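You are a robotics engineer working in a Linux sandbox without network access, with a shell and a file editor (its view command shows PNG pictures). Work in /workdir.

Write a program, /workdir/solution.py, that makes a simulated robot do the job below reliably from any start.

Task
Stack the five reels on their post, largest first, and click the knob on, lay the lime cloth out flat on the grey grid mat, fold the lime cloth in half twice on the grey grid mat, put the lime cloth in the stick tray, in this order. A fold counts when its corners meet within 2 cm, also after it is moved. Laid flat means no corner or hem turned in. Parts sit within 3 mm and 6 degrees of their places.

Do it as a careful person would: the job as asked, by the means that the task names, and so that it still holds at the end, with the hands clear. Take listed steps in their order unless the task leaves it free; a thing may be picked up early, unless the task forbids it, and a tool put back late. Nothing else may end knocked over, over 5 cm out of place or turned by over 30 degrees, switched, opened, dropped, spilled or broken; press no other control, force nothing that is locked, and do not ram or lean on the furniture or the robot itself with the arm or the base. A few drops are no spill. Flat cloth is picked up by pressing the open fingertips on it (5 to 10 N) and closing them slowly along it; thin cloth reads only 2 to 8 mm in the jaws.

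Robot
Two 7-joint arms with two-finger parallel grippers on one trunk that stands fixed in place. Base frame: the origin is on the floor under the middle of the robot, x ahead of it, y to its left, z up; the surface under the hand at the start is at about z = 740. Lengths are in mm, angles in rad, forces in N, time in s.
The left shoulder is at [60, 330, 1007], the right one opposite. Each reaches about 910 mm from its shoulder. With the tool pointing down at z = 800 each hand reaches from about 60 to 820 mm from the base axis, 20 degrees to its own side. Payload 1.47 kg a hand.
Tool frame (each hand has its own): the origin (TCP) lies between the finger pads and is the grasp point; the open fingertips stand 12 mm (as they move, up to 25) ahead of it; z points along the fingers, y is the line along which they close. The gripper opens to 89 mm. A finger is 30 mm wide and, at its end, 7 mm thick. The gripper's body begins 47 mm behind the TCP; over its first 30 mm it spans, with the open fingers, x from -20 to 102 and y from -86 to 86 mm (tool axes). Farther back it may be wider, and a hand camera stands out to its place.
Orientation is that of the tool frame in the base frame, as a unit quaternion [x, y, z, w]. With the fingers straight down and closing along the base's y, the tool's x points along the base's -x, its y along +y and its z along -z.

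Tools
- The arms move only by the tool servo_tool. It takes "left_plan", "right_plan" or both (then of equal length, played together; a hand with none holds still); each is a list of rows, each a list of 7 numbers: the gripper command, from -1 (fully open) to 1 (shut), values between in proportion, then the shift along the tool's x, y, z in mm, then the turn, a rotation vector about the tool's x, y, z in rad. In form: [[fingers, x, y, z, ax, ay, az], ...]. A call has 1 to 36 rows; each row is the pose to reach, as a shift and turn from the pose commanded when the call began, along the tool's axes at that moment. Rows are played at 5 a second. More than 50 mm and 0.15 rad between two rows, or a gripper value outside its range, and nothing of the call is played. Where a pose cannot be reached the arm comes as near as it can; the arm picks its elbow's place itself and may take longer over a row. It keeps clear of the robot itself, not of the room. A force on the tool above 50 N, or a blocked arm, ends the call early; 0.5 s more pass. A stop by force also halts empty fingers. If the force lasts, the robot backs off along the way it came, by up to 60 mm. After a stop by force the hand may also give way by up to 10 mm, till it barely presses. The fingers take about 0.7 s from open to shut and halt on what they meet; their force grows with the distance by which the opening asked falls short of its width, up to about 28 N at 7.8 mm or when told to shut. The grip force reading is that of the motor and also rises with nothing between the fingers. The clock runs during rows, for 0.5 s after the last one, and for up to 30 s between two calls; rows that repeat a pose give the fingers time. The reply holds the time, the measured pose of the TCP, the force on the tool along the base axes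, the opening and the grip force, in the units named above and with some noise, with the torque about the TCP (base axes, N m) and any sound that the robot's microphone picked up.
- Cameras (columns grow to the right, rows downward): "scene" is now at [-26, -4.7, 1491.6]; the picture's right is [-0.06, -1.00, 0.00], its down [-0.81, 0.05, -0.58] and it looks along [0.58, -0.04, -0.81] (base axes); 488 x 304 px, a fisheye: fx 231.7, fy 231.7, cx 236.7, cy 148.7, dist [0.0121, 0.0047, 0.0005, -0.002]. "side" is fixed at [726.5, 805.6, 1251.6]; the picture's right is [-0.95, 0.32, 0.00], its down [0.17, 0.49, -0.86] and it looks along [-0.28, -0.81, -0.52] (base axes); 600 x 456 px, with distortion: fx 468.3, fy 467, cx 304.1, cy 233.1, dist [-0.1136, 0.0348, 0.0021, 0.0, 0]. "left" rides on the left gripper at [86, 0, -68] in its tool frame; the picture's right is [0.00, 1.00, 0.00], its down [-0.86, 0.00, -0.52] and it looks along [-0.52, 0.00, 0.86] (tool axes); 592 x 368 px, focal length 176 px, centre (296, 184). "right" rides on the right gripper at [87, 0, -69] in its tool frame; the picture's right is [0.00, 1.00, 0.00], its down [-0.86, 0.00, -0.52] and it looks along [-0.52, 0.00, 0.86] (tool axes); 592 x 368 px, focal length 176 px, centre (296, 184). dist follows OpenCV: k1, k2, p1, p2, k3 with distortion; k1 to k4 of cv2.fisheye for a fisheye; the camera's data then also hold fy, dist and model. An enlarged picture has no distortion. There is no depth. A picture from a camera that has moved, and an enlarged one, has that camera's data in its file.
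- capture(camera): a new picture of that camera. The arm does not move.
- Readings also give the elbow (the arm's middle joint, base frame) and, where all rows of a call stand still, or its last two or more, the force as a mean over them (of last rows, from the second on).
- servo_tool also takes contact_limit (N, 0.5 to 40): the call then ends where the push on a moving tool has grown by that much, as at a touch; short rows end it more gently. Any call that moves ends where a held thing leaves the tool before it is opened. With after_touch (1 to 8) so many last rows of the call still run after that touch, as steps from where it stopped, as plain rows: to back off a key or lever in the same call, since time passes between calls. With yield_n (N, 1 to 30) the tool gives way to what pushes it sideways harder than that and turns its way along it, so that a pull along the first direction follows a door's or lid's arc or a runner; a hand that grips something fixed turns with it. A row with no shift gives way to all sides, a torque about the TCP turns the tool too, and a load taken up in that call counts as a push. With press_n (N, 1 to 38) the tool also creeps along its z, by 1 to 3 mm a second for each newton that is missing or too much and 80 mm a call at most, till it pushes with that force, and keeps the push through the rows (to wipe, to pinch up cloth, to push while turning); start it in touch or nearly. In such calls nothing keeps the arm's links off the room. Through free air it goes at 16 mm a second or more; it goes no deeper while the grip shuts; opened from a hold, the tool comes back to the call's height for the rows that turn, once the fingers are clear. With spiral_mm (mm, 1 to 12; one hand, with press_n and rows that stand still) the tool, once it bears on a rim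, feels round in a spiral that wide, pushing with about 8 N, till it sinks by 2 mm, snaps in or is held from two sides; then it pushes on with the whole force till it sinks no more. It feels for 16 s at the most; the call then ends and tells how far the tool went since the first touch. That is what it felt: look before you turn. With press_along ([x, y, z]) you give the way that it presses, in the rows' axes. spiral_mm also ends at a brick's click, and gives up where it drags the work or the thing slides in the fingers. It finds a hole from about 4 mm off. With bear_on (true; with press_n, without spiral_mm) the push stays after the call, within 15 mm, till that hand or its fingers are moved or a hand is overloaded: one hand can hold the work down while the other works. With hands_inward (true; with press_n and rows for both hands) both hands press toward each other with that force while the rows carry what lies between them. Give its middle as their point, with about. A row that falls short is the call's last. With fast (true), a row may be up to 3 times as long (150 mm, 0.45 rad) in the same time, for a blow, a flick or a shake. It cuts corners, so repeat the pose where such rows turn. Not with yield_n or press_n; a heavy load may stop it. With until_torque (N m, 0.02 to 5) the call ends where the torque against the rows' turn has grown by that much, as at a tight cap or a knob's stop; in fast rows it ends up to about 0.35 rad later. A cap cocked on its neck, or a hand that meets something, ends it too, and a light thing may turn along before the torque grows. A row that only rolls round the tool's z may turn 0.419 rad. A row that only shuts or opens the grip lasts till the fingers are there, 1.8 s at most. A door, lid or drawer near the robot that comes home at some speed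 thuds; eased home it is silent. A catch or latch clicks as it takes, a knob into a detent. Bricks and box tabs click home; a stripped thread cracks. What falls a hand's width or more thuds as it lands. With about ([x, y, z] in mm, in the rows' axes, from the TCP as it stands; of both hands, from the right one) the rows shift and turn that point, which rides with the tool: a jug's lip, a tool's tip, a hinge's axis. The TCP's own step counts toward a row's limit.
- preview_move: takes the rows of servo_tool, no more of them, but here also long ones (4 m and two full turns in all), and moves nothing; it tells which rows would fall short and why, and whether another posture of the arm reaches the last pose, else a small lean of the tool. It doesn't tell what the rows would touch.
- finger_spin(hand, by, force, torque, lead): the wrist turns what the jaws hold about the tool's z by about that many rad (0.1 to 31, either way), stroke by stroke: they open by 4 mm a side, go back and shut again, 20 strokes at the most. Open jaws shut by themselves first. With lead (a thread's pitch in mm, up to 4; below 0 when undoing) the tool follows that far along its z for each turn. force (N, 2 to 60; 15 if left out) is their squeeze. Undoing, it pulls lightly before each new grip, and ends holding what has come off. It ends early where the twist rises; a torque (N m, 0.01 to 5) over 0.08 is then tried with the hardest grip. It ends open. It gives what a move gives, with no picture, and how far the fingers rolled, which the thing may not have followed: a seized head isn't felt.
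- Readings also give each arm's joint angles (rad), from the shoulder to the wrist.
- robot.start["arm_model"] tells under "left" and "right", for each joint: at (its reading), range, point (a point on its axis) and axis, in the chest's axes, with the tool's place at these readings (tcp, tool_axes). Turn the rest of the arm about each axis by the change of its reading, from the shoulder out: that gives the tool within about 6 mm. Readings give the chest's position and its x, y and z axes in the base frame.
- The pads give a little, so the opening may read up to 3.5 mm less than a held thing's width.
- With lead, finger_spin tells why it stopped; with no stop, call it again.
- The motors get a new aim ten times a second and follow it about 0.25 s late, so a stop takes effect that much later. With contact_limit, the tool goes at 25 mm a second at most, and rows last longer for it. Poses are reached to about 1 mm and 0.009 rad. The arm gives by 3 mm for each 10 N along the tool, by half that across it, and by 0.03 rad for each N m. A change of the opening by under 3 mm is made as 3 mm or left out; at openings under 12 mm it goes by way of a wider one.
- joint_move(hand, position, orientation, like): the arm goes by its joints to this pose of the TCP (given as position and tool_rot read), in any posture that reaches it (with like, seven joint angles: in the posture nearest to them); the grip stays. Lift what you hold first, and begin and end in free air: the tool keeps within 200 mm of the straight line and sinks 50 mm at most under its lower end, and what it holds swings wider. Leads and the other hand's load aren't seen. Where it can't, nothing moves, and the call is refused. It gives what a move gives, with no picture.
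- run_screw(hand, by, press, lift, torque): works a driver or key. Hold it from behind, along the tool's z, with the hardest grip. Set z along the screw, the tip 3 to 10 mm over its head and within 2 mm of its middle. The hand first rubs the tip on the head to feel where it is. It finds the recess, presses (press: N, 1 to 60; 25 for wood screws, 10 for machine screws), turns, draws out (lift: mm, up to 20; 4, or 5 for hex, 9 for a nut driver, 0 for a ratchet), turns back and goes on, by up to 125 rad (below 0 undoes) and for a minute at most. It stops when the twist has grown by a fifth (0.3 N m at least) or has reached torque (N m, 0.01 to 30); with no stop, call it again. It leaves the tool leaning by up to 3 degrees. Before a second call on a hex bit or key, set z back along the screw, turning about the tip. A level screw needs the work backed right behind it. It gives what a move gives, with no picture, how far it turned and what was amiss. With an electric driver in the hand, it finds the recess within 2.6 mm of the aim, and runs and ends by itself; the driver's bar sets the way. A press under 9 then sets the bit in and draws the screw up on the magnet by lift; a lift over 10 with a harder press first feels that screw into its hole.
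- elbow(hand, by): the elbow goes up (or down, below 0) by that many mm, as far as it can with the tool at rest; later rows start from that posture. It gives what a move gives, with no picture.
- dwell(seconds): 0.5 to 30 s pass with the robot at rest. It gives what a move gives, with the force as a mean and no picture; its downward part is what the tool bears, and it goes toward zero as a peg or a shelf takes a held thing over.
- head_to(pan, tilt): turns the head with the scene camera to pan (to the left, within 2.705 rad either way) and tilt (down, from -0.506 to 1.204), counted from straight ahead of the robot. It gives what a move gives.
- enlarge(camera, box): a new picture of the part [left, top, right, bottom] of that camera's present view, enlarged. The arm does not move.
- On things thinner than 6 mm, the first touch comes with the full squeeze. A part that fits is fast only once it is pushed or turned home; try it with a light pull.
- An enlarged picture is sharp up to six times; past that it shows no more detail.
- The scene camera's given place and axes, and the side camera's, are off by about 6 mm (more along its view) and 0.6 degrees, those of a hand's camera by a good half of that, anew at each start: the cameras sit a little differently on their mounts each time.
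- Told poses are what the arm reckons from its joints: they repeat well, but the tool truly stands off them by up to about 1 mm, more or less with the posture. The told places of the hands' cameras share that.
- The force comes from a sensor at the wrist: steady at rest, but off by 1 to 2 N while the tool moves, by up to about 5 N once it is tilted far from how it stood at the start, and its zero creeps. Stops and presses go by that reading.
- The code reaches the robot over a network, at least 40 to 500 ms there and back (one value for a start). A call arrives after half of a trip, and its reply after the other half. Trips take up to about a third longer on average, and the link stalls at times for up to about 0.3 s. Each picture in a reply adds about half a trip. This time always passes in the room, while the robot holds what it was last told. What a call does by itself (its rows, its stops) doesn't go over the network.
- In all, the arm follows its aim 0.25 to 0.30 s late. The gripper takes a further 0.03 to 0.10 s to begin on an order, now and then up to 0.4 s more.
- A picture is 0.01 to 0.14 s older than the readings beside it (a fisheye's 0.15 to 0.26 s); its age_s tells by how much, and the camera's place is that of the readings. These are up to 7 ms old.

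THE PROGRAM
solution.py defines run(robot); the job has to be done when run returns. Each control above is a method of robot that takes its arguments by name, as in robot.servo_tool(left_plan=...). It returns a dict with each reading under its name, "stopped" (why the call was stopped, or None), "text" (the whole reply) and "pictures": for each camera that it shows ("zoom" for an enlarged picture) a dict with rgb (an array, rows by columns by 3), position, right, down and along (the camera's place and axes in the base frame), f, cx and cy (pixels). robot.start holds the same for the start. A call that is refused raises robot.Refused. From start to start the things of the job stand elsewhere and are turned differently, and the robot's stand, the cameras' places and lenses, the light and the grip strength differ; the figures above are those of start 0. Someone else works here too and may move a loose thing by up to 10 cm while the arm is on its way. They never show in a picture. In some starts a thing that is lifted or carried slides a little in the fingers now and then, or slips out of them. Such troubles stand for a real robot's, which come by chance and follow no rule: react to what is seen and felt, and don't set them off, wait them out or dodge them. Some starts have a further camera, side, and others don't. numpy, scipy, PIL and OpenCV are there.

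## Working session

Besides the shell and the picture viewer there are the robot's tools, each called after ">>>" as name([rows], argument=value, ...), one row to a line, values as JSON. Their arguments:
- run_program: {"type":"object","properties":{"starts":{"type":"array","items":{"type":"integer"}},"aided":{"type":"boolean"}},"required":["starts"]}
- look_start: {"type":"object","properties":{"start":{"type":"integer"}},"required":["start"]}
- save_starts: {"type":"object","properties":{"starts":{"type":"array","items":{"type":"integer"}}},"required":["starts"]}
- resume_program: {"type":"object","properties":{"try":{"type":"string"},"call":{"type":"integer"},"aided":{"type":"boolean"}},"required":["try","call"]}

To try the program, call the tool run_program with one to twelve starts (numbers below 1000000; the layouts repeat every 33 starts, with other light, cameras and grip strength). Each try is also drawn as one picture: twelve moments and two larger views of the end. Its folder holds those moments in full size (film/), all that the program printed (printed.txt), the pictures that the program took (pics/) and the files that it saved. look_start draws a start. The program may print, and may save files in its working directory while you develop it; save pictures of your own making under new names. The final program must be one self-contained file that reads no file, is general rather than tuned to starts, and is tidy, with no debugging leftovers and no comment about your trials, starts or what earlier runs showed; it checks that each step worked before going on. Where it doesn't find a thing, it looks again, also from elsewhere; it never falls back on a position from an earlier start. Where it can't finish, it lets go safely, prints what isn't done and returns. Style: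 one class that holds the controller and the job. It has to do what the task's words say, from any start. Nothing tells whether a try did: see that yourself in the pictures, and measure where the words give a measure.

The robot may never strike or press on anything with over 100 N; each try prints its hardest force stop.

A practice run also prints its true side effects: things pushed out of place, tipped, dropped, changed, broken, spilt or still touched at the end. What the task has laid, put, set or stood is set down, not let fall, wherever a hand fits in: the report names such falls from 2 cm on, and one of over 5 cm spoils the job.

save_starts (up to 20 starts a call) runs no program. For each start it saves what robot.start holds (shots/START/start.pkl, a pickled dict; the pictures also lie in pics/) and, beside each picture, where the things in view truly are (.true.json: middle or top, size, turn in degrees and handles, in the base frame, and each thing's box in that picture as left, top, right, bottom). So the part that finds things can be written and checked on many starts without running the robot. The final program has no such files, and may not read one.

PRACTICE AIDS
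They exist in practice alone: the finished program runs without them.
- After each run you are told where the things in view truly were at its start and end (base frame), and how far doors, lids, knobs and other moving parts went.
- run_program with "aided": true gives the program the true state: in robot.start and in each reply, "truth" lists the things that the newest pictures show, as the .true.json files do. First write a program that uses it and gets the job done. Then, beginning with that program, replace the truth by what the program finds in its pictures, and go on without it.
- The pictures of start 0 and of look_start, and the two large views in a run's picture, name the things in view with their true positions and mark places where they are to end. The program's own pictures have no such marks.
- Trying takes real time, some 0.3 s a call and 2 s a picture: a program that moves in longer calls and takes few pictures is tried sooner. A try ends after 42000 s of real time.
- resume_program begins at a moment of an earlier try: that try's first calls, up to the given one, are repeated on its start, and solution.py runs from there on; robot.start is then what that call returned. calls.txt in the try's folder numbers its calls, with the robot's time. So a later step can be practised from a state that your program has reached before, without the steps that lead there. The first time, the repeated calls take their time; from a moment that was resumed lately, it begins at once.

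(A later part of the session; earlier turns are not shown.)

```bash
cd /workdir && cat dev/core.py dev/ctl.py
```

```text
"""Stack the reels, click the knob on, fold the lime cloth twice and put it in the tray."""
from itertools import combinations, product

import cv2
import numpy as np
from scipy import ndimage
from scipy.optimize import least_squares
from scipy.spatial.transform import Rotation

HANDS = ('left', 'right')
SHOULDER = {'left': np.array([60., 330., 1007.]), 'right': np.array([60., -330., 1007.])}
X, Y, Z = np.eye(3)
TABLE = 740.
MAT = TABLE + 2
MAT_SIDE, TRAY_SIDE, CLOTH_SIDE = 372., 230., 302.
REEL_HEIGHT, KNOB_HEIGHT, KNOB_RADIUS = 16., 20., 12.
BASE_RADIUS, BASE_TOP, ROD_TOP = 40., TABLE + 16, TABLE + 108
TRAVEL = ROD_TOP + 70
OPEN = 89.
WRIST, ARM_REACH = 247., 638.
rad = np.radians


class Failed(Exception):
    """A step could not be done."""


def vec(*values):
    return np.array(values, float)


def at(point, z):
    return vec(point[0], point[1], z)


def norm(v):
    return float(np.linalg.norm(v))


def unit(v):
    return v / np.linalg.norm(v)


def heading(v):
    return float(np.arctan2(v[1], v[0]))


def along(angle):
    return vec(np.cos(angle), np.sin(angle), 0)


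def wrap(angle):
    return (angle + np.pi) % (2 * np.pi) - np.pi


def turn(axis, angle):
    return cv2.Rodrigues(np.asarray(axis, float) * float(angle))[0]


def frame(azimuth, tilt=0.):
    """Tool axes with the camera toward the azimuth and the fingers tilted that way from straight down."""
    c, s, ct, st = np.cos(azimuth), np.sin(azimuth), np.cos(tilt), np.sin(tilt)
    return np.array([[ct * c, s, st * c], [ct * s, -c, st * s], [st, 0, -ct]])


def finger_length(width):
    """How far the fingertips stand ahead of the TCP at this opening."""
    return float(np.sqrt(55 ** 2 - (width / 2 - 9.035) ** 2) - 30.04)


def stretch(hand, tcp, axes):
    """Distance that the arm has to span for this pose."""
    wrist = tcp - WRIST * axes[:, 2] - SHOULDER[hand]
    ahead = wrist @ axes[:, 2]
    return float(np.hypot(ahead, norm(wrist - ahead * axes[:, 2]) - 76))


def hand_spheres(width):
    """The gripper, its camera and the wrist as spheres (x, y, z, radius) in the tool frame."""
    tip, half = finger_length(width), width / 2
    spheres = [(86, 0, -68, 20), (65, 0, -100, 10), (-35, 0, -100, 22)]
    spheres += [(0, 0, z, 50) for z in (-125, -165, -205, -245)]
    for side in (-1, 1):
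        spheres += [(x, side * (half + 4), tip - 4, 5) for x in (-11, 0, 11)]
        spheres += [(x, side * (half + 7), tip - back, 8) for x in (-8, 8) for back in (16, 30, 44)]
        spheres += [(0, side * (half + 24), -45, 18), (0, side * 12, -70, 22), (0, side * 32, -85, 26)]
    return np.array(spheres, float)


def forward_kinematics(model, joints):
    """Tool pose, joint axes and points on them, in the chest's frame."""
    rotation, shift, axes, points = np.eye(3), np.zeros(3), [], []
    for axis, point, change in zip(np.array(model['axis']), np.array(model['point']), joints - model['at']):
        axes.append(rotation @ axis)
        points.append(rotation @ point + shift)
        step = turn(unit(axis), change)
        shift = rotation @ (point - step @ point) + shift
        rotation = rotation @ step
    return rotation @ model['tcp'] + shift, rotation @ np.array(model['tool_axes']).T, np.array(axes), np.array(points)


def project(picture, points):
    """Pixel columns and rows of base-frame points."""
    local = (np.asarray(points, float) - picture['position']) @ picture['axes']
    x, y, z = local[..., 0], local[..., 1], local[..., 2]
    if picture.get('model') == 'fisheye':
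        radius = np.hypot(x, y) + 1e-9
        angle = np.arctan2(radius, z)
        scale = angle * np.polyval([*picture['dist'][::-1], 1], angle ** 2) / radius
    else:
        scale = 1 / np.maximum(z, 1e-3)
    return picture['cx'] + picture['f'] * x * scale, picture['cy'] + picture['f'] * y * scale


def onto_plane(origin, points, z):
    """Where the rays from the origin through the points meet the height z."""
    rays = np.asarray(points, float) - origin
    return origin + rays * ((z - origin[2]) / rays[..., 2])[..., None]


def sample(picture, points):
    """Colours at a two-dimensional array of base-frame points; NaN outside the picture."""
    u, v = project(picture, points)
    return cv2.remap(picture['rgb'].astype(np.float32), u.astype(np.float32), v.astype(np.float32),
                     cv2.INTER_LINEAR, borderValue=(np.nan,) * 3)


class Job:
    def __init__(self, robot):
        self.robot = robot
        self.state = robot.start
        self.model = robot.start['arm_model']
        self.chest = np.array(robot.start['chest position'])
        self.opening = {hand: OPEN for hand in HANDS}
        self.mount = {hand: np.zeros(6) for hand in HANDS}
        self.parked = set()
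        self.post = self.mat = self.tray = None
        self.parts = []
        self.clutter = []
        self.stacked = 0

    # ---- arms

    def call(self, name, **arguments):
        reply = getattr(self.robot, name)(**arguments)
        if 'left_position' in reply:
            self.state = reply
        return reply

    def tcp(self, hand):
        return np.array(self.state[hand + '_position'], float)

    def axes(self, hand):
        return Rotation.from_quat(self.state[hand + '_tool_rot']).as_matrix()

    def width(self, hand):
        return self.state[hand + '_grip_width']

    def tip(self, hand):
        return self.tcp(hand) + self.axes(hand)[:, 2] * finger_length(self.opening[hand])

    def play(self, paths, **options):
        """Plays equally long lists of (TCP, axes, opening); returns why it was stopped, if it was."""
        self.parked -= set(paths)
        for first in range(0, len(next(iter(paths.values()))), 36):
            plans = {}
            for hand, path in paths.items():
                origin, axes, rows = self.tcp(hand), self.axes(hand), path[first:first + 36]
                plans[hand + '_plan'] = [
                    [float(np.clip(1 - 2 * width / OPEN, -1, 1)), *((point - origin) @ axes).tolist(),
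                     *Rotation.from_matrix(axes.T @ goal).as_rotvec().tolist()] for point, goal, width in rows]
                self.opening[hand] = rows[-1][2]
            stopped = self.call('servo_tool', **plans, **options)['stopped']
            if stopped:
                return stopped
        return None

    def move(self, routes, step=30., **options):
        """Leads the fingertips of one or both hands along lists of (point, axes)."""
        now = {hand: (self.tip(hand), self.axes(hand)) for hand in routes}
        paths = {hand: [] for hand in routes}
        for goals in zip(*routes.values()):
            goals = dict(zip(routes, goals))
            turns = {hand: Rotation.from_matrix(now[hand][1].T @ goals[hand][1]).as_rotvec() for hand in routes}
            count = 1 + int(max(max(norm(goals[h][0] - now[h][0]) / step, norm(turns[h]) / .11) for h in routes))
            for hand, path in paths.items():
                width = self.opening[hand]
                for share in np.arange(1, count + 1) / count:
                    axes = now[hand][1] @ turn(turns[hand], share)
                    point = now[hand][0] + (goals[hand][0] - now[hand][0]) * share
                    path.append((point - axes[:, 2] * finger_length(width), axes, width))
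            now = goals
        return self.play(paths, **options)

    def go(self, hand, point, axes=None, step=30., **options):
        return self.move({hand: [(point, self.axes(hand) if axes is None else axes)]}, step, **options)

    def grip(self, widths, rows=1, **options):
        """Sets the openings with the arms standing still."""
        return self.play({hand: [(self.tcp(hand), self.axes(hand), width)] * rows
                          for hand, width in widths.items()}, **options)

    def posture(self, hand, point, axes):
        """Joint angles with the elbow up that put the fingertips at the point, or None."""
        tcp = point - axes[:, 2] * finger_length(self.opening[hand])
        if stretch(hand, tcp, axes) > ARM_REACH:
            return None
        model, side = self.model[hand], 1 if hand == 'right' else -1
        outward = heading(tcp - WRIST * axes[:, 2] - SHOULDER[hand])
        roll = wrap(outward - np.arctan2(axes[0, 1], -axes[1, 1]))
        joints = vec(side * outward, .4, 0, 1.8, 0, .9, side * roll)
        low, high = np.array(model['range']).T + [[.08], [-.08]]
        low[3] = .45
        for _ in range(40):
            place, rotation, joint_axes, points = forward_kinematics(model, joints)
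            error = np.r_[(tcp - self.chest - place) / 300, Rotation.from_matrix(axes @ rotation.T).as_rotvec()]
            if norm(error) < 2e-3:
                return joints
            jacobian = np.vstack([np.cross(joint_axes, place - points).T / 300, joint_axes.T])
            jacobian[:, 2] = 0
            change = jacobian.T @ np.linalg.solve(jacobian @ jacobian.T + 1e-3 * np.eye(6), error)
            joints = np.clip(joints + change * min(1, .4 / np.abs(change).max()), low, high)
        return None

    def within_reach(self, hand, point, axes):
        """The point, drawn toward the shoulder as far as the arm's length asks for."""
        inward = unit(at(SHOULDER[hand] - point, 0))
        while stretch(hand, point - axes[:, 2] * finger_length(self.opening[hand]), axes) > ARM_REACH - 4:
            point = point + 3 * inward
        return point

    def rise(self, *hands):
        """Lifts the hands to where they pass over everything."""
        routes = {}
        for hand in hands:
            tip, axes = self.tip(hand), self.axes(hand)
            if tip[2] < TRAVEL - 15:
                routes[hand] = [(self.within_reach(hand, at(tip, z), axes), axes)
                                for z in (min(tip[2] + 45, TRAVEL), TRAVEL)]
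        if routes:
            self.move(routes)

    def fly(self, hand, point, axes):
        """Goes over everything to the point and arrives in a known posture."""
        self.rise(hand)
        self.parked.discard(hand)
        above, inward = at(point, max(point[2], TRAVEL)), unit(at(SHOULDER[hand] - point, 0))
        for back in (0, 60, 130, 200):
            via = self.within_reach(hand, above + back * (inward + Z / 4), axes)
            joints = self.posture(hand, via, axes)
            if joints is None:
                continue
            try:
                self.call('joint_move', hand=hand, like=joints.tolist(),
                          position=(via - axes[:, 2] * finger_length(self.opening[hand])).tolist(),
                          orientation=Rotation.from_matrix(axes).as_quat().tolist())
            except self.robot.Refused:
                continue
            if back or point[2] < TRAVEL:
                self.move({hand: [(self.within_reach(hand, goal, axes), axes) for goal in (above, point)]})
            return
        raise Failed('the %s arm finds no way to a pose' % hand)

    def park(self, *hands):
        """Takes the hands to the sides, out of each other's way and out of the head's view."""
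        self.rise(*hands)
        for hand in set(hands) - self.parked:
            outward = rad(65 if hand == 'left' else -65)
            self.fly(hand, at(SHOULDER[hand] + 330 * along(outward), 1040), frame(outward))
            self.parked.add(hand)

    def use(self, hand):
        self.park(*(other for other in HANDS if other != hand))

    def obstacles(self, skip=None):
        """Everything that stands on the table as upright cylinders (x, y, radius, top)."""
        cylinders = [(*part['place'][:2], part['radius'], TABLE + part['height'])
                     for part in self.parts if part is not skip]
        if skip is not self.post:
            cylinders += [(*self.post[:2], BASE_RADIUS, BASE_TOP), (*self.post[:2], KNOB_RADIUS, ROD_TOP + 12),
                          (*self.post[:2], 29, BASE_TOP + self.stacked * REEL_HEIGHT)]
        centre, yaw = self.tray
        for side in yaw + np.arange(4) * np.pi / 2:
            for offset in np.linspace(-110, 110, 19):
                cylinders.append((*(centre + 110 * along(side) + offset * along(side + np.pi / 2))[:2], 7, TABLE + 24))
        return np.array(cylinders + self.clutter)

    def clearance(self, point, axes, width, cylinders):
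        """Least distance from the hand, with its fingertips at the point, to the cylinders and the wall."""
        spheres = hand_spheres(width)
        centres = point + (spheres[:, :3] - Z * finger_length(width)) @ axes.T
        beside = np.linalg.norm(centres[:, None, :2] - cylinders[:, :2], axis=2) - cylinders[:, 2]
        above = centres[:, None, 2] - cylinders[:, 3]
        gaps = np.hypot(np.maximum(beside, 0), np.maximum(above, 0)) - spheres[:, 3:]
        return min(gaps.min(), (self.mat[0] + 305 - centres[:, 0] - spheres[:, 3]).min())

    # ---- cameras

    def corrected(self, camera, picture):
        """The picture with its axes as a matrix and, for a hand's camera, with the calibrated mount."""
        picture = dict(picture, position=np.array(picture['position'], float),
                       axes=np.array([picture['right'], picture['down'], picture['along']], float).T)
        if camera in HANDS:
            tool, mount = self.axes(camera), self.mount[camera]
            picture['position'] += tool @ mount[:3]
            picture['axes'] = turn(tool @ mount[3:], 1) @ picture['axes']
        return picture

    def look(self, camera, point, radius):
        """An enlarged picture of the disc with this radius round the point."""
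        if camera == 'scene':
            view = self.head_view
        else:
            view, tool = dict(self.hand_view[camera]), self.axes(camera)
            view.update(position=self.tcp(camera) + tool @ view['position'], axes=tool @ view['axes'])
        u, v = project(view, [point + radius * along(angle) for angle in np.arange(12) * np.pi / 6])
        rows, columns = view['rgb'].shape[:2]
        box = np.clip([u.min(), v.min(), u.max(), v.max()], 0, [columns - 12, rows - 12, columns, rows])
        box[2:] = np.maximum(box[2:], box[:2] + 12)
        reply = self.call('enlarge', camera=camera, box=[int(round(edge)) for edge in box])
        return self.corrected(camera, reply['pictures']['zoom'])

    def note_hand_cameras(self):
        """Keeps where each hand's camera is told to sit in its tool frame."""
        self.hand_view = {}
        for hand in HANDS:
            view, tool = self.corrected(hand, self.call('capture', camera=hand)['pictures'][hand]), self.axes(hand)
            self.hand_view[hand] = dict(view, position=(view['position'] - self.tcp(hand)) @ tool,
                                        axes=tool.T @ view['axes'])

    def turn_head(self, pan, tilt):
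        self.call('head_to', pan=pan, tilt=tilt)
        self.call('dwell', seconds=.5)
        self.head_view = self.corrected('scene', self.call('capture', camera='scene')['pictures']['scene'])
```

```bash
cd /workdir && cat dev/vis.py dev/see.py dev/cloth.py
```

```text
def top_view(picture, centre, half, z, scale=1.):
    """The picture redrawn on the level z round the centre, and the place of each pixel; rows go along x."""
    steps = np.arange(-half, half, 1 / scale)
    x, y = np.meshgrid(centre[0] + steps, centre[1] + steps, indexing='ij')
    places = np.stack([x, y, np.full_like(x, z)], -1)
    return sample(picture, places), places


def relief(colours):
    """Fine detail of a picture as bytes, whatever the light."""
    grey = np.log(np.nan_to_num(colours.mean(2)) + 8)
    return np.clip(128 + 500 * (ndimage.gaussian_filter(grey, 1) - ndimage.gaussian_filter(grey, 5)), 0, 255).astype(np.uint8)


def lime(colours):
    """Above zero where the colour is that of the cloth."""
    red, green, blue = np.moveaxis(ndimage.gaussian_filter(np.nan_to_num(colours), (.7, .7, 0)), -1, 0)
    return np.minimum(.62 * green - blue, 1.04 * green - red) / (green + 20) - .02


def meet(first, second):
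    """Where the straight lines through two sets of points cross."""
    ways = [np.linalg.svd(points - points.mean(0), full_matrices=False)[2][0] for points in (first, second)]
    shares = np.linalg.lstsq(np.array([ways[0], -ways[1]]).T, second.mean(0) - first.mean(0), rcond=None)[0]
    return first.mean(0) + shares[0] * ways[0]


class Outline:
    """The cloth's outline as seen from above, anticlockwise, with its tips."""

    def __init__(self, colours, places):
        labels, count = ndimage.label(ndimage.binary_opening(lime(colours) > 0, iterations=2) , np.ones((3, 3)))
        if not count:
            raise Failed('the cloth is not in view')
        body = labels == 1 + np.argmax(np.bincount(labels.ravel())[1:])
        body = ndimage.binary_fill_holes(ndimage.binary_dilation(body, iterations=4) & (lime(colours) > 0))
        self.whole = not np.isnan(colours[ndimage.binary_dilation(body, iterations=3)]).any() and body[1:-1, 1:-1].sum() == body.sum()
        self.area, self.centre = float(body.sum()), places[body].mean(0)
        contour = max(cv2.findContours(body.astype(np.uint8), cv2.RETR_EXTERNAL, cv2.CHAIN_APPROX_NONE)[0], key=len)[:, 0]
        edge = ndimage.gaussian_filter1d(places[contour[:, 1], contour[:, 0]], 1.5, axis=0, mode='wrap')
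        if np.cross(edge, np.roll(edge, -1, 0))[:, 2].sum() < 0:
            edge = edge[::-1]
        run = np.r_[0, np.cumsum(np.linalg.norm(np.roll(edge, -1, 0) - edge, axis=1))]
        self.edge = np.array([np.interp(np.arange(run[-1]), run[:-1], axis, period=run[-1]) for axis in edge.T]).T
        before, after = self.edge - np.roll(self.edge, 22, 0), np.roll(self.edge, -22, 0) - self.edge
        bend = np.arctan2(np.cross(before, after)[:, 2], (before * after).sum(1))
        self.tips = []
        for index in np.flatnonzero((bend == ndimage.maximum_filter1d(bend, 45, mode='wrap')) & (bend > rad(38))):
            sides = [self.edge.take(index + way * np.arange(6, 30), 0, mode='wrap') for way in (-1, 1)]
            place, nearest = meet(*sides), self.edge[index]
            sharp = norm(place - nearest) < 5
            self.tips.append(dict(index=index, place=place if sharp else nearest, sharp=sharp, bend=bend[index],
                                  outward=unit(unit(before[index]) - unit(after[index]))))

    def between(self, first, second):
        """How far the outline stands out from the straight line between two tips."""
        count = (second['index'] - first['index']) % len(self.edge)
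        points = self.edge.take(first['index'] + np.arange(count + 1), 0, mode='wrap')
        return (points - first['place']) @ np.cross(unit(second['place'] - first['place']), Z)

    def corners(self, ahead):
        """Near left, near right, far right and far left corner for someone who looks that way."""
        left, corners = np.cross(Z, ahead), []
        for outward in (left - ahead, -left - ahead, ahead - left, ahead + left):
            index = np.argmax(self.edge @ outward)
            place = meet(*(self.edge.take(index + way * np.arange(8, 34), 0, mode='wrap') for way in (-1, 1)))
            corners.append(at(place if norm(place - self.edge[index]) < 9 else self.edge[index], MAT))
        return np.array(corners)

    def rim(self, point, outward):
        """Where the outline crosses the line that runs outward through the point."""
        offsets = self.edge - point
        crossing = (np.abs(offsets @ np.cross(Z, outward)) < 10) & ((self.edge - self.centre) @ outward > 0)
        return point + outward * np.median(offsets[crossing] @ outward)


    def calibrate(self, hand):
        """Finds how the hand's camera really sits, from views of the mat's grid as the wrist rolls."""
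        self.use(hand)
        self.grip({hand: OPEN})
        spot = self.mat + vec(-140, 140 if hand == 'left' else -140, 0)
        outward, views = heading(spot - SHOULDER[hand]), []
        for height, roll, aside in ((135, -1.4, 0), (135, 0, -60), (135, 0, 60), (135, 1.4, 0), (260, 1.4, -50), (260, -1.4, 50)):
            axes = frame(outward + roll)
            point = self.within_reach(hand, at(spot, MAT + height) + aside * along(outward + np.pi / 2), axes)
            (self.go if views else self.fly)(hand, point, axes)
            picture = self.look(hand, spot, 150)
            colours, places = top_view(picture, spot, 150, MAT, 1.5)
            clear = ndimage.binary_erosion(colours.max(2) > .5 * np.nanmedian(colours), iterations=18)
            views.append((picture['position'], self.axes(hand), relief(colours), clear))
        on_mat, matches = np.abs(places - self.mat).max(2) < MAT_SIDE / 2 - 6, []
        for first, second in combinations(views, 2):
            starts = cv2.goodFeaturesToTrack(first[2], 150, .15, 12, mask=np.uint8(on_mat & first[3] & second[3]))
            if starts is not None:
                flow = dict(nextPts=None, winSize=(25, 25), maxLevel=2)
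                ends = cv2.calcOpticalFlowPyrLK(first[2], second[2], starts, **flow)[0]
                back = cv2.calcOpticalFlowPyrLK(second[2], first[2], ends, **flow)[0]
                good = (np.abs(back - starts).max((1, 2)) < .5) & (np.abs(ends - starts).max((1, 2)) < 24)
                matches.append([(*view[:2], places[0, 0] + pixels[good, 0] @ np.array([Y, X]) / 1.5)
                                for view, pixels in ((first, starts), (second, ends))])

        def misfit(mount, scale):
            def place(position, tool, points):
                origin = position + tool @ mount[:3]
                return onto_plane(origin, origin + (points - position) @ turn(tool @ mount[3:], 1).T, MAT)
            gaps = np.concatenate([(place(*a) - place(*b))[:, :2] for a, b in matches])
            gaps /= np.sqrt(1 + (gaps ** 2).sum(1, keepdims=True) / scale ** 2)
            return np.r_[mount / np.repeat([6, .01], 3), gaps.ravel()]

        mount = np.zeros(6)
        for scale in (10, 2, .6):
            fit = least_squares(misfit, mount, x_scale=np.repeat([1, .003], 3), args=(scale,))
            mount = fit.x
        self.mount[hand] += mount
        return len(fit.fun) // 2, np.median(np.abs(fit.fun))

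    def view_cloth(self, centre, radius=230):
        """The cloth's outline, seen by the right hand's camera from straight above."""
        hand = 'right'
        self.use(hand)
        for _ in range(3):
            outward = heading(centre - SHOULDER[hand])
            axes = frame(outward, rad(15))
            self.fly(hand, at(centre, MAT + 1.75 * radius - 105) - 55 * along(outward), axes)
            picture = self.look(hand, at(centre, MAT), radius)
            outline = Outline(*top_view(picture, centre, radius + 40, MAT + 1))
            if outline.whole:
                return outline
            centre, radius = outline.centre, max(radius + 30, 230)
        raise Failed('the cloth is not wholly in view')

    # ---- cloth

    def margin(self, hand, point, axes, width=0.):
        """How much farther the arm could stretch with its fingertips at the point."""
        return ARM_REACH - stretch(hand, point - axes[:, 2] * finger_length(width), axes)

    def lower(self, holds, width, layers):
        """Brings the fingertips of each hand to just above the cloth at its (point, axes)."""
        if len(holds) == 1:
            self.use(*holds)
        for hand in sorted(holds, key=self.parked.__contains__):
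            self.fly(hand, at(holds[hand][0], MAT + 45), holds[hand][1])
        self.grip(dict.fromkeys(holds, width))
        self.move({hand: [(at(point, MAT + 3 + 2 * layers + 15 * abs(axes[2, 0])), axes)]
                   for hand, (point, axes) in holds.items()})

    def drag(self, holds, pivot, stops, layers, force=3):
        """Presses the open fingertips on the cloth and leads its pivot through the stops (point, turn so far)."""
        self.lower(holds, OPEN, layers)
        self.grip(dict.fromkeys(holds, OPEN), 4, press_n=force)
        place, angle = pivot, 0
        for goal, turned in stops:
            shares = np.linspace(0, 1, 2 + int(abs(turned - angle) / .1))[1:]
            poses = [(place + share * (goal - place), turn(Z, angle + share * (turned - angle))) for share in shares]
            self.move({hand: [(at(centre + spin @ (point - pivot), self.tip(hand)[2]), spin @ axes) for centre, spin in poses]
                       for hand, (point, axes) in holds.items()}, 12, press_n=force)
            place, angle = goal, turned
        self.move({hand: [(self.tip(hand) + 45 * Z, self.axes(hand))] for hand in holds})

    def slide(self, start, stops, layers):
        """Drags the cloth with the one hand that reaches all stops best."""
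        hand = min(HANDS, key=lambda h: max(norm(point - SHOULDER[h]) for point, _ in [(start, 0), *stops]))
        turns = [angle for _, angle in stops] + [0]
        azimuth = heading(start - SHOULDER[hand]) - (max(turns) + min(turns)) / 2
        self.drag({hand: (start, frame(azimuth))}, start, stops, layers, 4)

    def shift(self, centre, goal, angle):
        """Moves and turns the open cloth with both hands far apart, so that it stays smooth."""
        cylinders, options = self.obstacles(), []
        for left, right in product(rad(np.arange(60, 181, 15)), rad(np.arange(-150, -29, 15))):
            points = {'left': centre + 105 * along(left), 'right': centre + 105 * along(right)}
            across = points['left'] - points['right']
            holds = {hand: (points[hand], frame(heading(sign * across))) for hand, sign in zip(HANDS, (1, -1))}
            poses = [(hand, at(place + spin @ (point - centre), MAT), spin @ axes) for hand, (point, axes) in holds.items()
                     for place, spin in ((centre, np.eye(3)), (goal, turn(Z, angle)))]
            room = min(min(self.margin(*pose, OPEN), self.clearance(*pose[1:], OPEN, cylinders) - 5) for pose in poses)
            roll = max(abs(wrap(heading(axes[:, 0]) - heading(point - SHOULDER[hand]))) for hand, point, axes in poses)
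            if norm(across) > 130 and roll < 2.7:
                options.append((10 * min(room, 5) + norm(across) + 10 * unit(across)[1], holds))
        self.drag(max(options, key=lambda option: option[0])[1], centre, [(goal, angle)], 1)

    def pinch(self, holds, width, force, steps, layers, shut=None):
        """Gathers a ridge of cloth with each hand at its (point, axes)."""
        self.lower(holds, width, layers)
        self.grip(dict.fromkeys(holds, width), 4, press_n=force)
        shut = shut or {}
        self.play({hand: [(self.tcp(hand), self.axes(hand), opening)
                          for opening in [*np.linspace(width, max(14, shut.get(hand, 0)), steps + 1)[1:], *[shut.get(hand, 0)] * 2]]
                   for hand in holds}, press_n=force)

    @staticmethod
    def sweep(holds, way, ends, drop, lean, low, aside=0.):
        """Poses that lift a fold till both halves hang, and lay it along the way with the loose ends that far on."""
        across = np.cross(Z, way)
        steps = [(0, 60, 0, 0), (0, drop - 10, lean / 2, 0), (0, drop + 25, lean, 0), (ends - 55, drop + 22, lean, -1),
                 (ends - 35, drop + 8, lean, -1), (ends + 25, drop - 15, lean, -.7), (ends + 65, drop - 50, lean, -.5),
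                 (ends + drop - 15, 28, lean, -.1), (ends + drop + 15, low, lean, 0)]
        return {hand: [(at(point + run * way + share * aside * across, MAT + height), turn(across, rad(tilt)) @ axes)
                       for run, height, tilt, share in steps] for hand, (point, axes) in holds.items()}

    def lay(self, routes, way, strokes):
        self.move({hand: route[:4] for hand, route in routes.items()}, 12)
        self.note('up')
        self.move({hand: route[4:] for hand, route in routes.items()}, 12)
        self.grip(dict.fromkeys(routes, 18))
        ends = {hand: (self.tip(hand) + way * strokes[hand], self.axes(hand)) for hand in routes}
        self.move({hand: [(point, axes), (point - 50 * axes[:, 2], axes)] for hand, (point, axes) in ends.items()}, 15)

    def least_margin(self, routes):
        return min(self.margin(hand, *pose) for hand, route in routes.items() for pose in route)

    def fold_first(self, outline):
        """Pinches the middles of the side hems, lifts, and lays the cloth down away from the robot."""
        near_left, near_right, far_right, far_left = outline.corners(X)
        ahead = unit(far_left + far_right - near_left - near_right)
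        left, azimuth = np.cross(Z, ahead), heading(ahead) - np.pi / 2
        points = {'left': outline.rim((near_left + far_left) / 2 + P['b1l'] * ahead, left) - 23 * left,
                  'right': outline.rim((near_right + far_right) / 2 + P['b1r'] * ahead, -left) + 26 * left}
        for pitch in rad(np.arange(0, 40, 2)):
            holds = {'right': (points['right'], frame(azimuth)), 'left': (points['left'], frame(azimuth, pitch))}
            routes = self.sweep(holds, ahead, self.mat[0] - 140 - outline.centre[0], 136, 15, P['low1'])
            if self.least_margin({'left': routes['left']}) > 4:
                break
        self.pinch(holds, 40, 7, 4, 1, P['shut1'])
        self.lay(routes, ahead, dict(zip(HANDS, P['stroke1'])))
        return (routes['left'][-1][0] + routes['right'][-1][0]) / 2 - 80 * ahead, ahead

    @staticmethod
    def edge_axes(outward, azimuth, roll):
        """Tool axes that close across an edge, leaning outward by the roll."""
        return turn(np.cross(Z, outward), roll) @ frame(azimuth)

    def edge_pinch(self, hand, pin, outward, azimuth, width, roll, layers, force):
        """The inner finger pins all layers while the outer one pushes the edge up against it."""
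        axes = self.edge_axes(outward, azimuth, roll)
        self.fly(hand, at(pin + width / 2 * outward, MAT + 45), axes)
        self.grip({hand: width})
        self.go(hand, at(pin + width / 2 * outward, MAT + 4 + 2 * layers), axes)
        self.grip({hand: width}, 4, press_n=force)
        start, across = self.tcp(hand), axes[:, 1] * np.sign(axes[:, 1] @ outward)
        openings = (*np.linspace(width, 14, int(width / 6))[1:], 7, 0, 0)
        self.play({hand: [(start - (width - max(opening, 4)) / 2 * outward, axes, opening) for opening in openings]}, press_n=force)

    def second_holds(self, hem, inward, way, depth=160):
        at_hem, at_fold = HANDS if inward[1] < 0 else HANDS[::-1]
        return {hand: (hem + inset * inward - offset * way, self.edge_axes(sign * inward, heading(-way), rad(P['tilt'])))
                for hand, inset, offset, sign in ((at_hem, P['h_out'] + P['h_w'], P['d_h'], -1), (at_fold, depth - P['u_in'], P['d_u'], 1))}

    def turn_strip(self, outline, ahead):
        """Turns the strip so that its hems face one hand, at a place where both arms can fold it."""
        corners = outline.corners(ahead)
        ahead = np.cross(unit(corners[0] + corners[3] - corners[1] - corners[2]), Z)
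        options, cylinders = [], self.obstacles()
        for yaw, aside, back in product(rad([0, 10, 20, 30]), range(-60, 100, 15), (0, 15, 30)):
            way, centre = -along(yaw), self.mat + vec(-back, aside, 0)
            inward = P['turn'] * np.cross(way, Z)
            holds = self.second_holds(centre - 80 * inward, inward, way)
            routes = self.sweep(holds, way, -25, 136, P['lean'], 20)
            strip = np.array([centre + 152 * a * way + 78 * b * inward for a in (-1, 1) for b in (-1, 1)])
            room = min(self.least_margin(routes), *(self.margin(hand, point, frame(0), 50) for hand, (point, _) in holds.items()),
                       *(self.clearance(*route[-1], 18, cylinders) - 8 for route in routes.values()),
                       MAT_SIDE / 2 - np.abs(strip - self.mat).max() + 5)
            options.append((10 * min(room, 8) - 30 * yaw - .1 * abs(aside), centre, inward))
        _, centre, inward = max(options, key=lambda option: option[0])
        angle = wrap(heading(inward) - heading(ahead))
        self.slide(corners.mean(0), [(self.mat, 0), (self.mat, angle), (centre, angle)], 2)
        return centre, inward

    def fold_second(self, outline, inward):
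        """Pinches both layers across the strip's middle, lifts, and lays the pack down toward the robot."""
        corners = outline.corners(inward)
        lengthwise = unit(corners[1] + corners[2] - corners[0] - corners[3])
        inward, way = np.cross(Z, lengthwise), -np.sign(lengthwise[0]) * lengthwise
        middle = corners[:2].mean(0)
        hem = outline.rim(middle - P['d_h'] * way, -inward) + P['d_h'] * way
        depth = (outline.rim(middle - P['d_u'] * way, inward) - hem) @ inward
        holds = self.second_holds(hem, inward, way, depth)
        at_hem, at_fold = holds
        self.use(at_hem)
        for hand, outward, width, roll in ((at_hem, -inward, P['h_w'], P['h_roll']), (at_fold, inward, P['u_in'] + P['u_out'], P['u_roll'])):
            self.edge_pinch(hand, holds[hand][0], outward, heading(-way), width, rad(roll), 2, P['f2'])
            self.note('shut', hand)
            self.go(hand, at(holds[hand][0] + P['open_out'] * outward, MAT + 14), holds[hand][1], 10)
        across, drop = np.cross(Z, way), 160 + P['d_h']
        ends, lean = P['ends'], P['lean']
        steps = [(0, 60, 0), (0, drop - 10, 0), (0, drop + 20, 0), (ends - 55, drop + 17, lean), (ends - 35, drop + 3, lean), (ends + 25, drop - 20, lean),
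                 (ends + 65, drop - 55, lean), (ends + drop - 50, 45, lean), (ends + drop, P['low'], lean), (ends + drop + 15, P['low'], lean)]
        routes = {hand: [(at(self.tip(hand) + run * way, MAT + height), turn(across, rad(tilt)) @ axes) for run, height, tilt in steps]
                  for hand, (_, axes) in holds.items()}
        self.move({hand: route[:4] for hand, route in routes.items()}, 12)
        self.note('up')
        self.move({hand: route[4:] for hand, route in routes.items()}, 12)
        self.note('down', at_hem)
        self.grip(dict.fromkeys(HANDS, 18))
        self.move({hand: [(self.tip(hand) + 35 * sign * inward + rise * Z, self.axes(hand)) for rise in (10, 60)]
                   for hand, sign in ((at_hem, -1), (at_fold, 1))}, 12)
        return (routes[at_hem][-1][0] + routes[at_fold][-1][0]) / 2 - 50 * way, way

    def to_tray(self, outline, way):
        """Pinches the middle of the last fold, swings the pack round and draws it over the rim into the tray."""
        hand, (tray, yaw) = 'left', self.tray
        corners, entry = outline.corners(way), along(yaw + np.pi / 2)
        way = np.cross(unit(corners[3] - corners[2]), Z)
        edge = outline.rim(corners[2:].mean(0), way)
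        self.use(hand)
        self.edge_pinch(hand, edge - P['t_in'] * way, way, heading(way) - np.pi / 2, P['t_in'] + P['t_out'], rad(P['t_roll']), 4, P['t_f'])
        self.note('tray shut', hand)
        pivot, before = self.tip(hand) - 45 * way, at(tray, MAT) - (TRAY_SIDE / 2 + 30) * entry
        route = [(self.tip(hand) + 15 * way, 18, way, 30)]
        for share in np.linspace(.1, 1, 10):
            facing = turn(Z, share * wrap(heading(entry) - heading(way))) @ way
            route.append((pivot + 15 * way * (1 - share) + 45 * facing + 30 * share * entry, 18 + 10 * share, facing, 30))
        high = P['t_high']
        route += [(before, high, entry, 35), (tray - 60 * entry, high, entry, 35), (tray, high - 10, entry, 35),
                  (tray + 35 * entry, 28, entry, 30), (tray + 52 * entry, 18, entry, 25)]
        route = [(at(point, MAT + height), turn(np.cross(Z, facing), rad(lean)) @ frame(heading(facing) - np.pi / 2, rad(8 * facing[1] ** 2)))
                 for point, height, facing, lean in route]
        self.move({hand: route[:11]}, 12)
        self.note('tray turned')
        self.move({hand: route[11:]}, 12)
        self.grip({hand: 24})
        self.move({hand: [(self.tip(hand) + P['t_stroke'] * entry - back * self.axes(hand)[:, 2], self.axes(hand)) for back in (0, 80)]}, 20)
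        return entry
```

```bash
cd /workdir && cat dev/aid.py dev/e26.py dev/e21.py mk.sh mont.py; ls runs/042_start21 runs/042_start21/pics | head -80
```

```text
import pickle, time, json
from PIL import Image
np.set_printoptions(precision=1, suppress=True, linewidth=200)
class Dev(Job):
    T = {}; shots = []; n = 0
    def __init__(self, robot):
        super().__init__(robot); self.t0 = time.time()
        if self.model is None: self.model = pickle.load(open('/workdir/shots/0/start.pkl', 'rb'))['arm_model']
        for t in robot.start.get('truth', []): self.T[t['name'] + ('_top' if 'top' in t else '')] = t
        for h in HANDS:
            if robot.start[h + '_grip_width'] < 80: self.opening[h] = robot.start[h + '_grip_width'] if robot.start[h + '_grip_width'] > 10 else 0
    def call(self, name, **k):
        r = super().call(name, **k)
        for t in r.get('truth', []): self.T[t['name'] + ('_top' if 'top' in t else '')] = t
        if r.get('stopped'): print('  stop:', name, r['stopped'][:80])
        if 'out of reach' in r['text']: print('  SHORT', name, [l for l in r['text'].split('\n') if 'out of reach' in l][0][:100])
        return r
    def keep(self, tag, cam, pic):
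        self.shots.append(dict(tag=tag, cam=cam, pic=pic, T=dict(self.T), tcp=self.tcp(cam) if cam in HANDS else None, tool=self.axes(cam) if cam in HANDS else None))
        self.n += 1; Image.fromarray(pic['rgb']).save('v%02d_%s.png' % (self.n, tag.replace(' ', '_')))
        pickle.dump(self.shots, open('shots.pkl', 'wb'))
    def side(self, P, size, tag):
        c = self.robot.start['pictures'].get('side')
        if c is None: return
        d = P - c['position']; x, y, z = d @ c['right'], d @ c['down'], d @ c['along']
        u, v, half = c['cx'] + c['f'] * x / z, c['cy'] + c['f'] * y / z, c['f'] * size / 2 / norm(d)
        z = self.call('enlarge', camera='side', box=[int(max(u - half, 0)), int(max(v - half * .7, 0)), int(min(u + half, 600)), int(min(v + half * .7, 456))])['pictures']['zoom']
        self.n += 1; Image.fromarray(z['rgb']).save('v%02d_%s.png' % (self.n, tag))
    def C(self, msg=None, fresh=True):
        if fresh: self.call('capture', camera='side' if 'side' in self.robot.start['pictures'] else 'scene')
        t = self.T['lime cloth']; C = np.array(t['own_corners'])
        if msg: print(msg, C.astype(int).tolist(), 'gap %.0f' % max(norm(p - q) for p in C for q in C), 'top', t['top_z'], t['lies_open'])
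        return C
    def aided_scene(self):
        self.note_hand_cameras(); self.park(*HANDS); self.turn_head(-.15, .9); T = self.T
        self.post = vec(*T['ribbon post']['centre']); self.mat = vec(*T['grey grid mat_top']['top']); self.tray = (vec(*T['stick tray_top']['top']), rad((T['stick tray_top']['yaw'] + 45) % 90 - 45))
        names = [c + ' satin reel' for c in ('purple', 'orange', 'red', 'teal', 'pink')] + ['post knob']
        self.parts = [dict(name=n, place=vec(*T[n]['centre']), radius=T[n]['size'][0] / 2, height=T[n]['size'][2]) for n in names if n in T]
    def layout(self):
        best = []
        for s in range(33):
            e = []
            for cam in ('scene', 'side', 'left', 'right'):
                try: T = json.load(open(f'/workdir/shots/{s}/pics/000_{cam}.true.json'))['things']
                except OSError: continue
                e += [norm(np.subtract(t['centre'], self.T[t['name']]['centre'])) for t in T if 'reel' in t['name'] and t['name'] in self.T]
            best.append((np.median(e), s))
        return min(best)[1]
    def st(self, msg): print(msg, *['%s %.1f/%.0f' % (h[0], self.width(h), self.state[h + '_grip_force']) for h in HANDS])
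P = dict(tilt=40, h_out=10, h_w=36, h_roll=3, u_in=30, u_out=4, u_roll=6, d_h=28, d_u=28, f2=8, open_out=6, ends=-60, t_roll=7, t_high=55, b1l=1.5, b1r=-1, shut1={}, tube=134, b2t=1, b2h=0, pt=10, ph=10, hem=15, lean=0, w2=50, low=20, aside=0, shut2=(0, 0), stroke=(20, 20), turn=1, stroke1=(0, 0), low1=8, t_f=7, t_stroke=0, t_in=52, t_out=6, t_still=1, tray=1)
def rel(j, way, tag, fresh=True):
    """x: longer, y: toward the tube; order: outer-left(0) outer-right(1) inner-right(2) inner-left(3)"""
    C = j.C(fresh=fresh); R = (C - C.mean(0)) @ np.c_[-way, P['turn'] * np.cross(way, Z)]
    print(tag, R.round().astype(int).tolist(), 'GAP %.0f' % max(norm(p - q) for p in C for q in C), 'top', j.T['lime cloth']['top_z'] - 742, 'z', *(C[:, 2] - MAT).round().astype(int))
def strip(j, tag):
    C = j.C(fresh=0); ey = unit(at(C[0] + C[3] - C[1] - C[2], 0)); ex = np.cross(ey, Z)
    print(tag, 'top longer L %.0f R %.0f' % ((C[3] - C[0]) @ ex, (C[2] - C[1]) @ ex), 'lat %.0f %.0f' % ((C[0] - C[3]) @ ey, (C[1] - C[2]) @ ey), 'yaw %.0f' % np.degrees(heading(ex)))
def run(robot):
    try: go(robot)
    except Exception as e:
        import traceback; print('ERR', repr(e), [f.name for f in traceback.extract_tb(e.__traceback__)][2:6])
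def go(robot):
    j = Dev(robot); j.aided_scene(); j.parts = []; j.stacked = 5; mat = j.mat; n = j.layout(); P.update(PAR.get(n, {})); print(PAR.get(n))
    look = j.look; j.tag = 'look'; j.way = None
    def spy(cam, p, r):
        pic = look(cam, p, r); j.keep(j.tag, cam, pic); return pic
    def note(tag, hand=None):
        if tag == 'shut': j.st(tag); j.keep(tag, hand, look(hand, j.tip(hand), 60))
        elif j.way is not None:
            w = j.way if tag != 'tray turned' else Y; rel(j, w, tag + ' %.1f %.1f' % (j.width('left'), j.width('right'))); (j.keep(tag, hand, look(hand, j.tip(hand), 70)) if hand else j.side(j.tip('left') - Z * 50, 350, tag.replace(' ', '_')))
    j.note = note
    j.calibrate('right'); j.look = spy
    o = j.view_cloth(j.C().mean(0), 240); C = o.corners(along(rad(12))); a = heading(C[2] + C[3] - C[0] - C[1])
    j.shift(C.mean(0), mat + vec(-12, 10, 0), rad(4 if mat[1] > -200 else 8) - a)
    o = j.view_cloth(mat); C = j.C(fresh=0); print('area %.3f' % (o.area / 302 ** 2))
    c, ahead = j.fold_first(o); j.tag = 'strip'
    o = j.view_cloth(c, 190); strip(j, 'F1')
    c, inward = j.turn_strip(o, ahead)
    o = j.view_cloth(c, 190); strip(j, 'turned')
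    C = j.C(fresh=0); L = unit(at(C[1] + C[2] - C[0] - C[3], 0)); j.way = -P['turn'] * L; print('centre err %.1f' % ((o.corners(inward)[:2].mean(0) - C.mean(0)) @ L))
    c, way = j.fold_second(o, inward); j.tag = 'pack'
    o = j.view_cloth(c, 150); rel(j, way, 'F2', 0)
    if P['tray']:
        way = j.to_tray(o, way); j.tag = 'tray'
        rel(j, way, 'TRAY'); j.side(j.tray[0], 350, 'end'); print((vec(*j.T['lime cloth']['centre']) - j.tray[0])[:2])
    print(round(time.time() - j.t0))
PAR = {3: dict(), 8: dict(tilt=25, lean=20, d_h=20, d_u=20, h_w=42, t_roll=12, t_in=42), 21: dict(tilt=50, u_in=24, h_w=30, h_roll=4, t_in=62)}
import pickle, time
np.set_printoptions(precision=1, suppress=True, linewidth=200)
class Dev(Job):
    T = {}; shots = []
    def call(self, name, **k):
        r = super().call(name, **k)
        for t in r.get('truth', []): self.T[t['name'] + ('_top' if 'top' in t else '')] = t
        if r.get('stopped'): print('  stop:', name, r['stopped'][:80])
        if 'out of reach' in r['text']: print('  SHORT', name)
        return r
    def keep(self, tag, cam, pic):
        self.shots.append(dict(tag=tag, cam=cam, pic=pic, T=dict(self.T), tcp=self.tcp(cam) if cam in HANDS else None, tool=self.axes(cam) if cam in HANDS else None))
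    def plan_grasp(self, part):
        cyl = self.obstacles(part); best = []
        for hand in HANDS:
            for tilt in rad([30, 38, 46]):
                for az in rad(np.arange(-180, 180, 15)):
                    R = frame(az, tilt); tip = self.grasp_tip(part['place'], az, tilt)
                    s = stretch(hand, tip - R[:, 2] * 22, R)
                    if s > ARM_REACH - 3: continue
                    c = min(self.clearance(tip + Z * dz, R, 2 * part['radius'] + 16, cyl) for dz in (0, 50))
                    off = abs(wrap(az - heading(tip - SHOULDER[hand])))
                    best.append((min(c, 12) * 3 - off * 6 - (tilt - rad(30)) * 30 - max(s - 520, 0) * .04, hand, az, tilt, c))
        for _, hand, az, tilt, c in sorted(best, reverse=True):
            if self.posture(hand, self.grasp_tip(part['place'], az, tilt), frame(az, tilt)) is not None: return hand, az, tilt, c
    def grasp_tip(self, place, az, tilt):
        return at(place, TABLE + 3.5) - along(az) * 7 + frame(az, tilt)[:, 0] * 15
    def plan_place(self, hand, tilt):
        out = heading(self.post - SHOULDER[hand]); cyl = self.obstacles(self.post)
        for d in rad([0, 20, -20, 40, -40, 60, -60, 80, -80, 100, -100]):
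            R = frame(out + d, tilt)
            if all(self.posture(hand, at(self.post, z) - along(out + d) * back, R) is not None for z, back in ((765, 0), (TRAVEL, 60))) and self.clearance(at(self.post, 765), R, 70, cyl) > 5: return out + d
def run(robot):
    j = Dev(robot); t0 = time.time()
    for t in robot.start['truth']: j.T[t['name'] + ('_top' if 'top' in t else '')] = t
    j.note_hand_cameras(); j.park(*HANDS); j.turn_head(-.15, .9)
    j.keep('head', 'scene', j.head_view)
    for x in (420, 790):
        for y in (-520, -130, 260): j.keep('survey', 'scene', j.look('scene', vec(x, y, 750), 260))
    T = j.T
    j.post = vec(*T['ribbon post']['centre']); j.mat = vec(*T['grey grid mat_top']['top']); j.tray = (vec(*T['stick tray']['centre']), rad(T['stick tray']['yaw']))
    names = [c + ' satin reel' for c in ('purple', 'orange', 'red', 'teal', 'pink')] + ['post knob']
    j.parts = [dict(name=n, place=vec(*T[n]['centre']), radius=T[n]['size'][0] / 2, height=T[n]['size'][2]) for n in names]
    for hand in HANDS:
        j.use(hand); out = heading(j.post - SHOULDER[hand]); j.grip({hand: 0})
        first = True
        for z, d, dx in ((880, -80, 0), (880, 0, 0), (880, 80, 0), (990, 80, 0), (990, -80, 0), (900, 0, -90)):
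            R = frame(out + rad(d)); p = j.within_reach(hand, at(j.post, z) + along(out) * dx, R)
            j.fly(hand, p, R) if first else j.go(hand, p, R)
            first = False
            j.keep('cal', hand, j.look(hand, at(j.post, BASE_TOP), 65))
    print('cal done', round(time.time() - t0), j.state['clock'])
    for part in list(j.parts):
        hand, az, tilt, c = j.plan_grasp(part); R = frame(az, tilt); top = TABLE + part['height']; knob = part['height'] == 20
        j.use(hand); j.grip({hand: 2 * part['radius'] + 16})
        j.fly(hand, j.grasp_tip(part['place'], az, tilt) + Z * 50, R)
        j.keep('part ' + part['name'], hand, j.look(hand, at(part['place'], top), 55))
        moved = vec(*T[part['name']]['centre']) - part['place']
        if norm(moved) > 3: print('MOVED', moved); part['place'] += moved; j.go(hand, j.grasp_tip(part['place'], az, tilt) + Z * 50, R)
        j.go(hand, j.grasp_tip(part['place'], az, tilt), R, step=15, contact_limit=6)
        j.grip({hand: 0}); w = j.width(hand)
        held = (at(part['place'], top) - j.tcp(hand)) @ j.axes(hand)
        j.parts.remove(part)
        pa = j.plan_place(hand, tilt); R = frame(pa, tilt)
        def tip_for(p): return p - R @ held + R[:, 2] * finger_length(0)
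        j.fly(hand, tip_for(at(j.post, ROD_TOP + part['height'] + 25)) - along(pa) * 60, R)
        j.keep('held ' + part['name'], hand, j.look(hand, j.tcp(hand) + j.axes(hand) @ held, 40))
        e = vec(*T[part['name']]['centre']) + Z * part['height'] / 2 - j.tcp(hand) - j.axes(hand) @ held
        j.keep('post', hand, j.look(hand, at(j.post, BASE_TOP), 65))
        j.post = vec(*T['ribbon post']['centre'])
        j.move({hand: [(tip_for(at(j.post, ROD_TOP + part['height'] + 15)), R), (tip_for(at(j.post, ROD_TOP + part['height'] + 5)), R)]})
        seat = BASE_TOP + j.stacked * REEL_HEIGHT + part['height']
        j.go(hand, tip_for(at(j.post, seat - 3)), R, step=5, contact_limit=6)
        z = (j.tcp(hand) + j.axes(hand) @ held)[2]
        print(part['name'][:6], hand, np.degrees([az, tilt, pa]), 'clear %.0f' % c, 'w', w, j.width(hand), 'err', e, 'top-seat %.1f' % (z - seat), j.state[hand + '_ft_force'], np.array(j.state[hand + '_joint angles']))
        if knob:
            for f in (15, 25):
                j.grip({hand: 0}, 8, press_n=f, press_along=(-Z @ j.axes(hand)).tolist())
                print(f, (j.tcp(hand) + j.axes(hand) @ held)[2], j.width(hand), [l for l in j.state['text'].split('\n') if 'sound' in l or 'click' in l], [k for k in j.state if not k.startswith(('left', 'right'))])
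        j.grip({hand: 2 * part['radius'] + 16})
        j.go(hand, j.tip(hand) - along(pa) * 30 + Z * 12); j.rise(hand); j.stacked += 1
    j.park(*HANDS)
    j.keep('done', 'scene', j.look('scene', at(j.post, 800), 110))
    print([(T[n]['centre'], T[n]['tilt']) for n in names], round(time.time() - t0))
    pickle.dump(j.shots, open('shots.pkl', 'wb'))
cat dev/core.py dev/vis.py dev/ctl.py dev/see.py dev/cloth.py dev/aid.py dev/$1.py > solution.py; python3 -c "import solution"
import sys,cv2,numpy as np
# mont.py out cols scale files...
out,cols,sc=sys.argv[1],int(sys.argv[2]),float(sys.argv[3])
ims=[]
for f in sys.argv[4:]:
    im=cv2.imread(f)
    if im is None: print('missing',f); continue
    im=cv2.resize(im,None,fx=sc,fy=sc,interpolation=cv2.INTER_AREA if sc<1 else cv2.INTER_CUBIC)
    t='/'.join(f.split('/')[1:])[-40:]
    cv2.putText(im,t,(3,12),0,.4,(0,0,0),3); cv2.putText(im,t,(3,12),0,.4,(255,255,255),1)
    ims.append(im)
H=max(i.shape[0] for i in ims);W=max(i.shape[1] for i in ims)
rows=(len(ims)+cols-1)//cols
M=np.zeros((rows*H,cols*W,3),np.uint8)
for k,i in enumerate(ims): M[k//cols*H:k//cols*H+i.shape[0],k%cols*W:k%cols*W+i.shape[1]]=i
cv2.imwrite(out,M)
runs/042_start21:
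calls.txt
film
film.png
pics
printed.txt
shots.pkl
solution.py
v01_look.png
v02_look.png
v03_strip.png
v04_strip.png
v05_shut.png
v06_shut.png
v07_up.png
v08_down.png
v09_pack.png
v10_pack.png
v11_tray_shut.png
v12_tray_turned.png
v13_end.png

runs/042_start21/pics:
000_left.json
000_left.png
000_right.json
000_right.png
000_scene.json
000_scene.png
000_side.json
000_side.png
001_left.json
001_left.png
002_right.json
002_right.png
008_scene.json
008_scene.png
012_zoom.json
012_zoom.png
015_zoom.json
015_zoom.png
017_zoom.json
017_zoom.png
020_zoom.json
020_zoom.png
022_zoom.json
022_zoom.png
025_zoom.json
025_zoom.png
026_side.json
026_side.png
028_zoom.json
028_zoom.png
046_zoom.json
046_zoom.png
069_zoom.json
069_zoom.png
084_zoom.json
084_zoom.png
092_zoom.json
092_zoom.png
102_zoom.json
102_zoom.png
106_side.json
106_side.png
107_zoom.json
107_zoom.png
109_side.json
109_side.png
110_zoom.json
110_zoom.png
120_zoom.json
120_zoom.png
123_zoom.json
123_zoom.png
132_side.json
132_side.png
134_zoom.json
134_zoom.png
136_side.json
```

```bash
cd /workdir && python3 mont.py pics/m.png 4 0.8 runs/042_start{21,3,8}/v0{4_strip,5_shut,6_shut,7_up}.png && cat runs/042_start8/printed.txt
```

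```text
{'tilt': 25, 'lean': 20, 'd_h': 20, 'd_u': 20, 'h_w': 42, 't_roll': 12, 't_in': 42}
area 0.976
F1 top longer L 8 R 5 lat 5 2 yaw 4
turned top longer L 8 R 3 lat 5 3 yaw 86
centre err -0.4
shut l 18.0/0 r 2.0/28
shut l 3.2/28 r 2.0/28
up 3.2 2.0 [[-37, -28], [26, -14], [67, 21], [-56, 21]] GAP 135 top 219.0 z 58 123 86 28
down 3.2 2.0 [[-32, -18], [8, -18], [42, 18], [-18, 18]] GAP 83 top 43.0 z 1 1 10 3
F2 [[-37, -17], [12, -18], [44, 17], [-19, 18]] GAP 88 top 36.0 z 1 1 10 3
tray shut 2.0 18.0 [[-29, -17], [8, -16], [39, 15], [-18, 18]] GAP 76 top 29.0 z 1 1 8 4
tray turned 2.0 18.0 [[-17, -44], [21, 1], [21, 48], [-24, -4]] GAP 100 top 41.0 z 1 1 11 2
TRAY [[-31, -30], [15, -14], [27, 29], [-11, 14]] GAP 97 top 54.0 z 3 13 54 4
[ 22. -18.]
459
```

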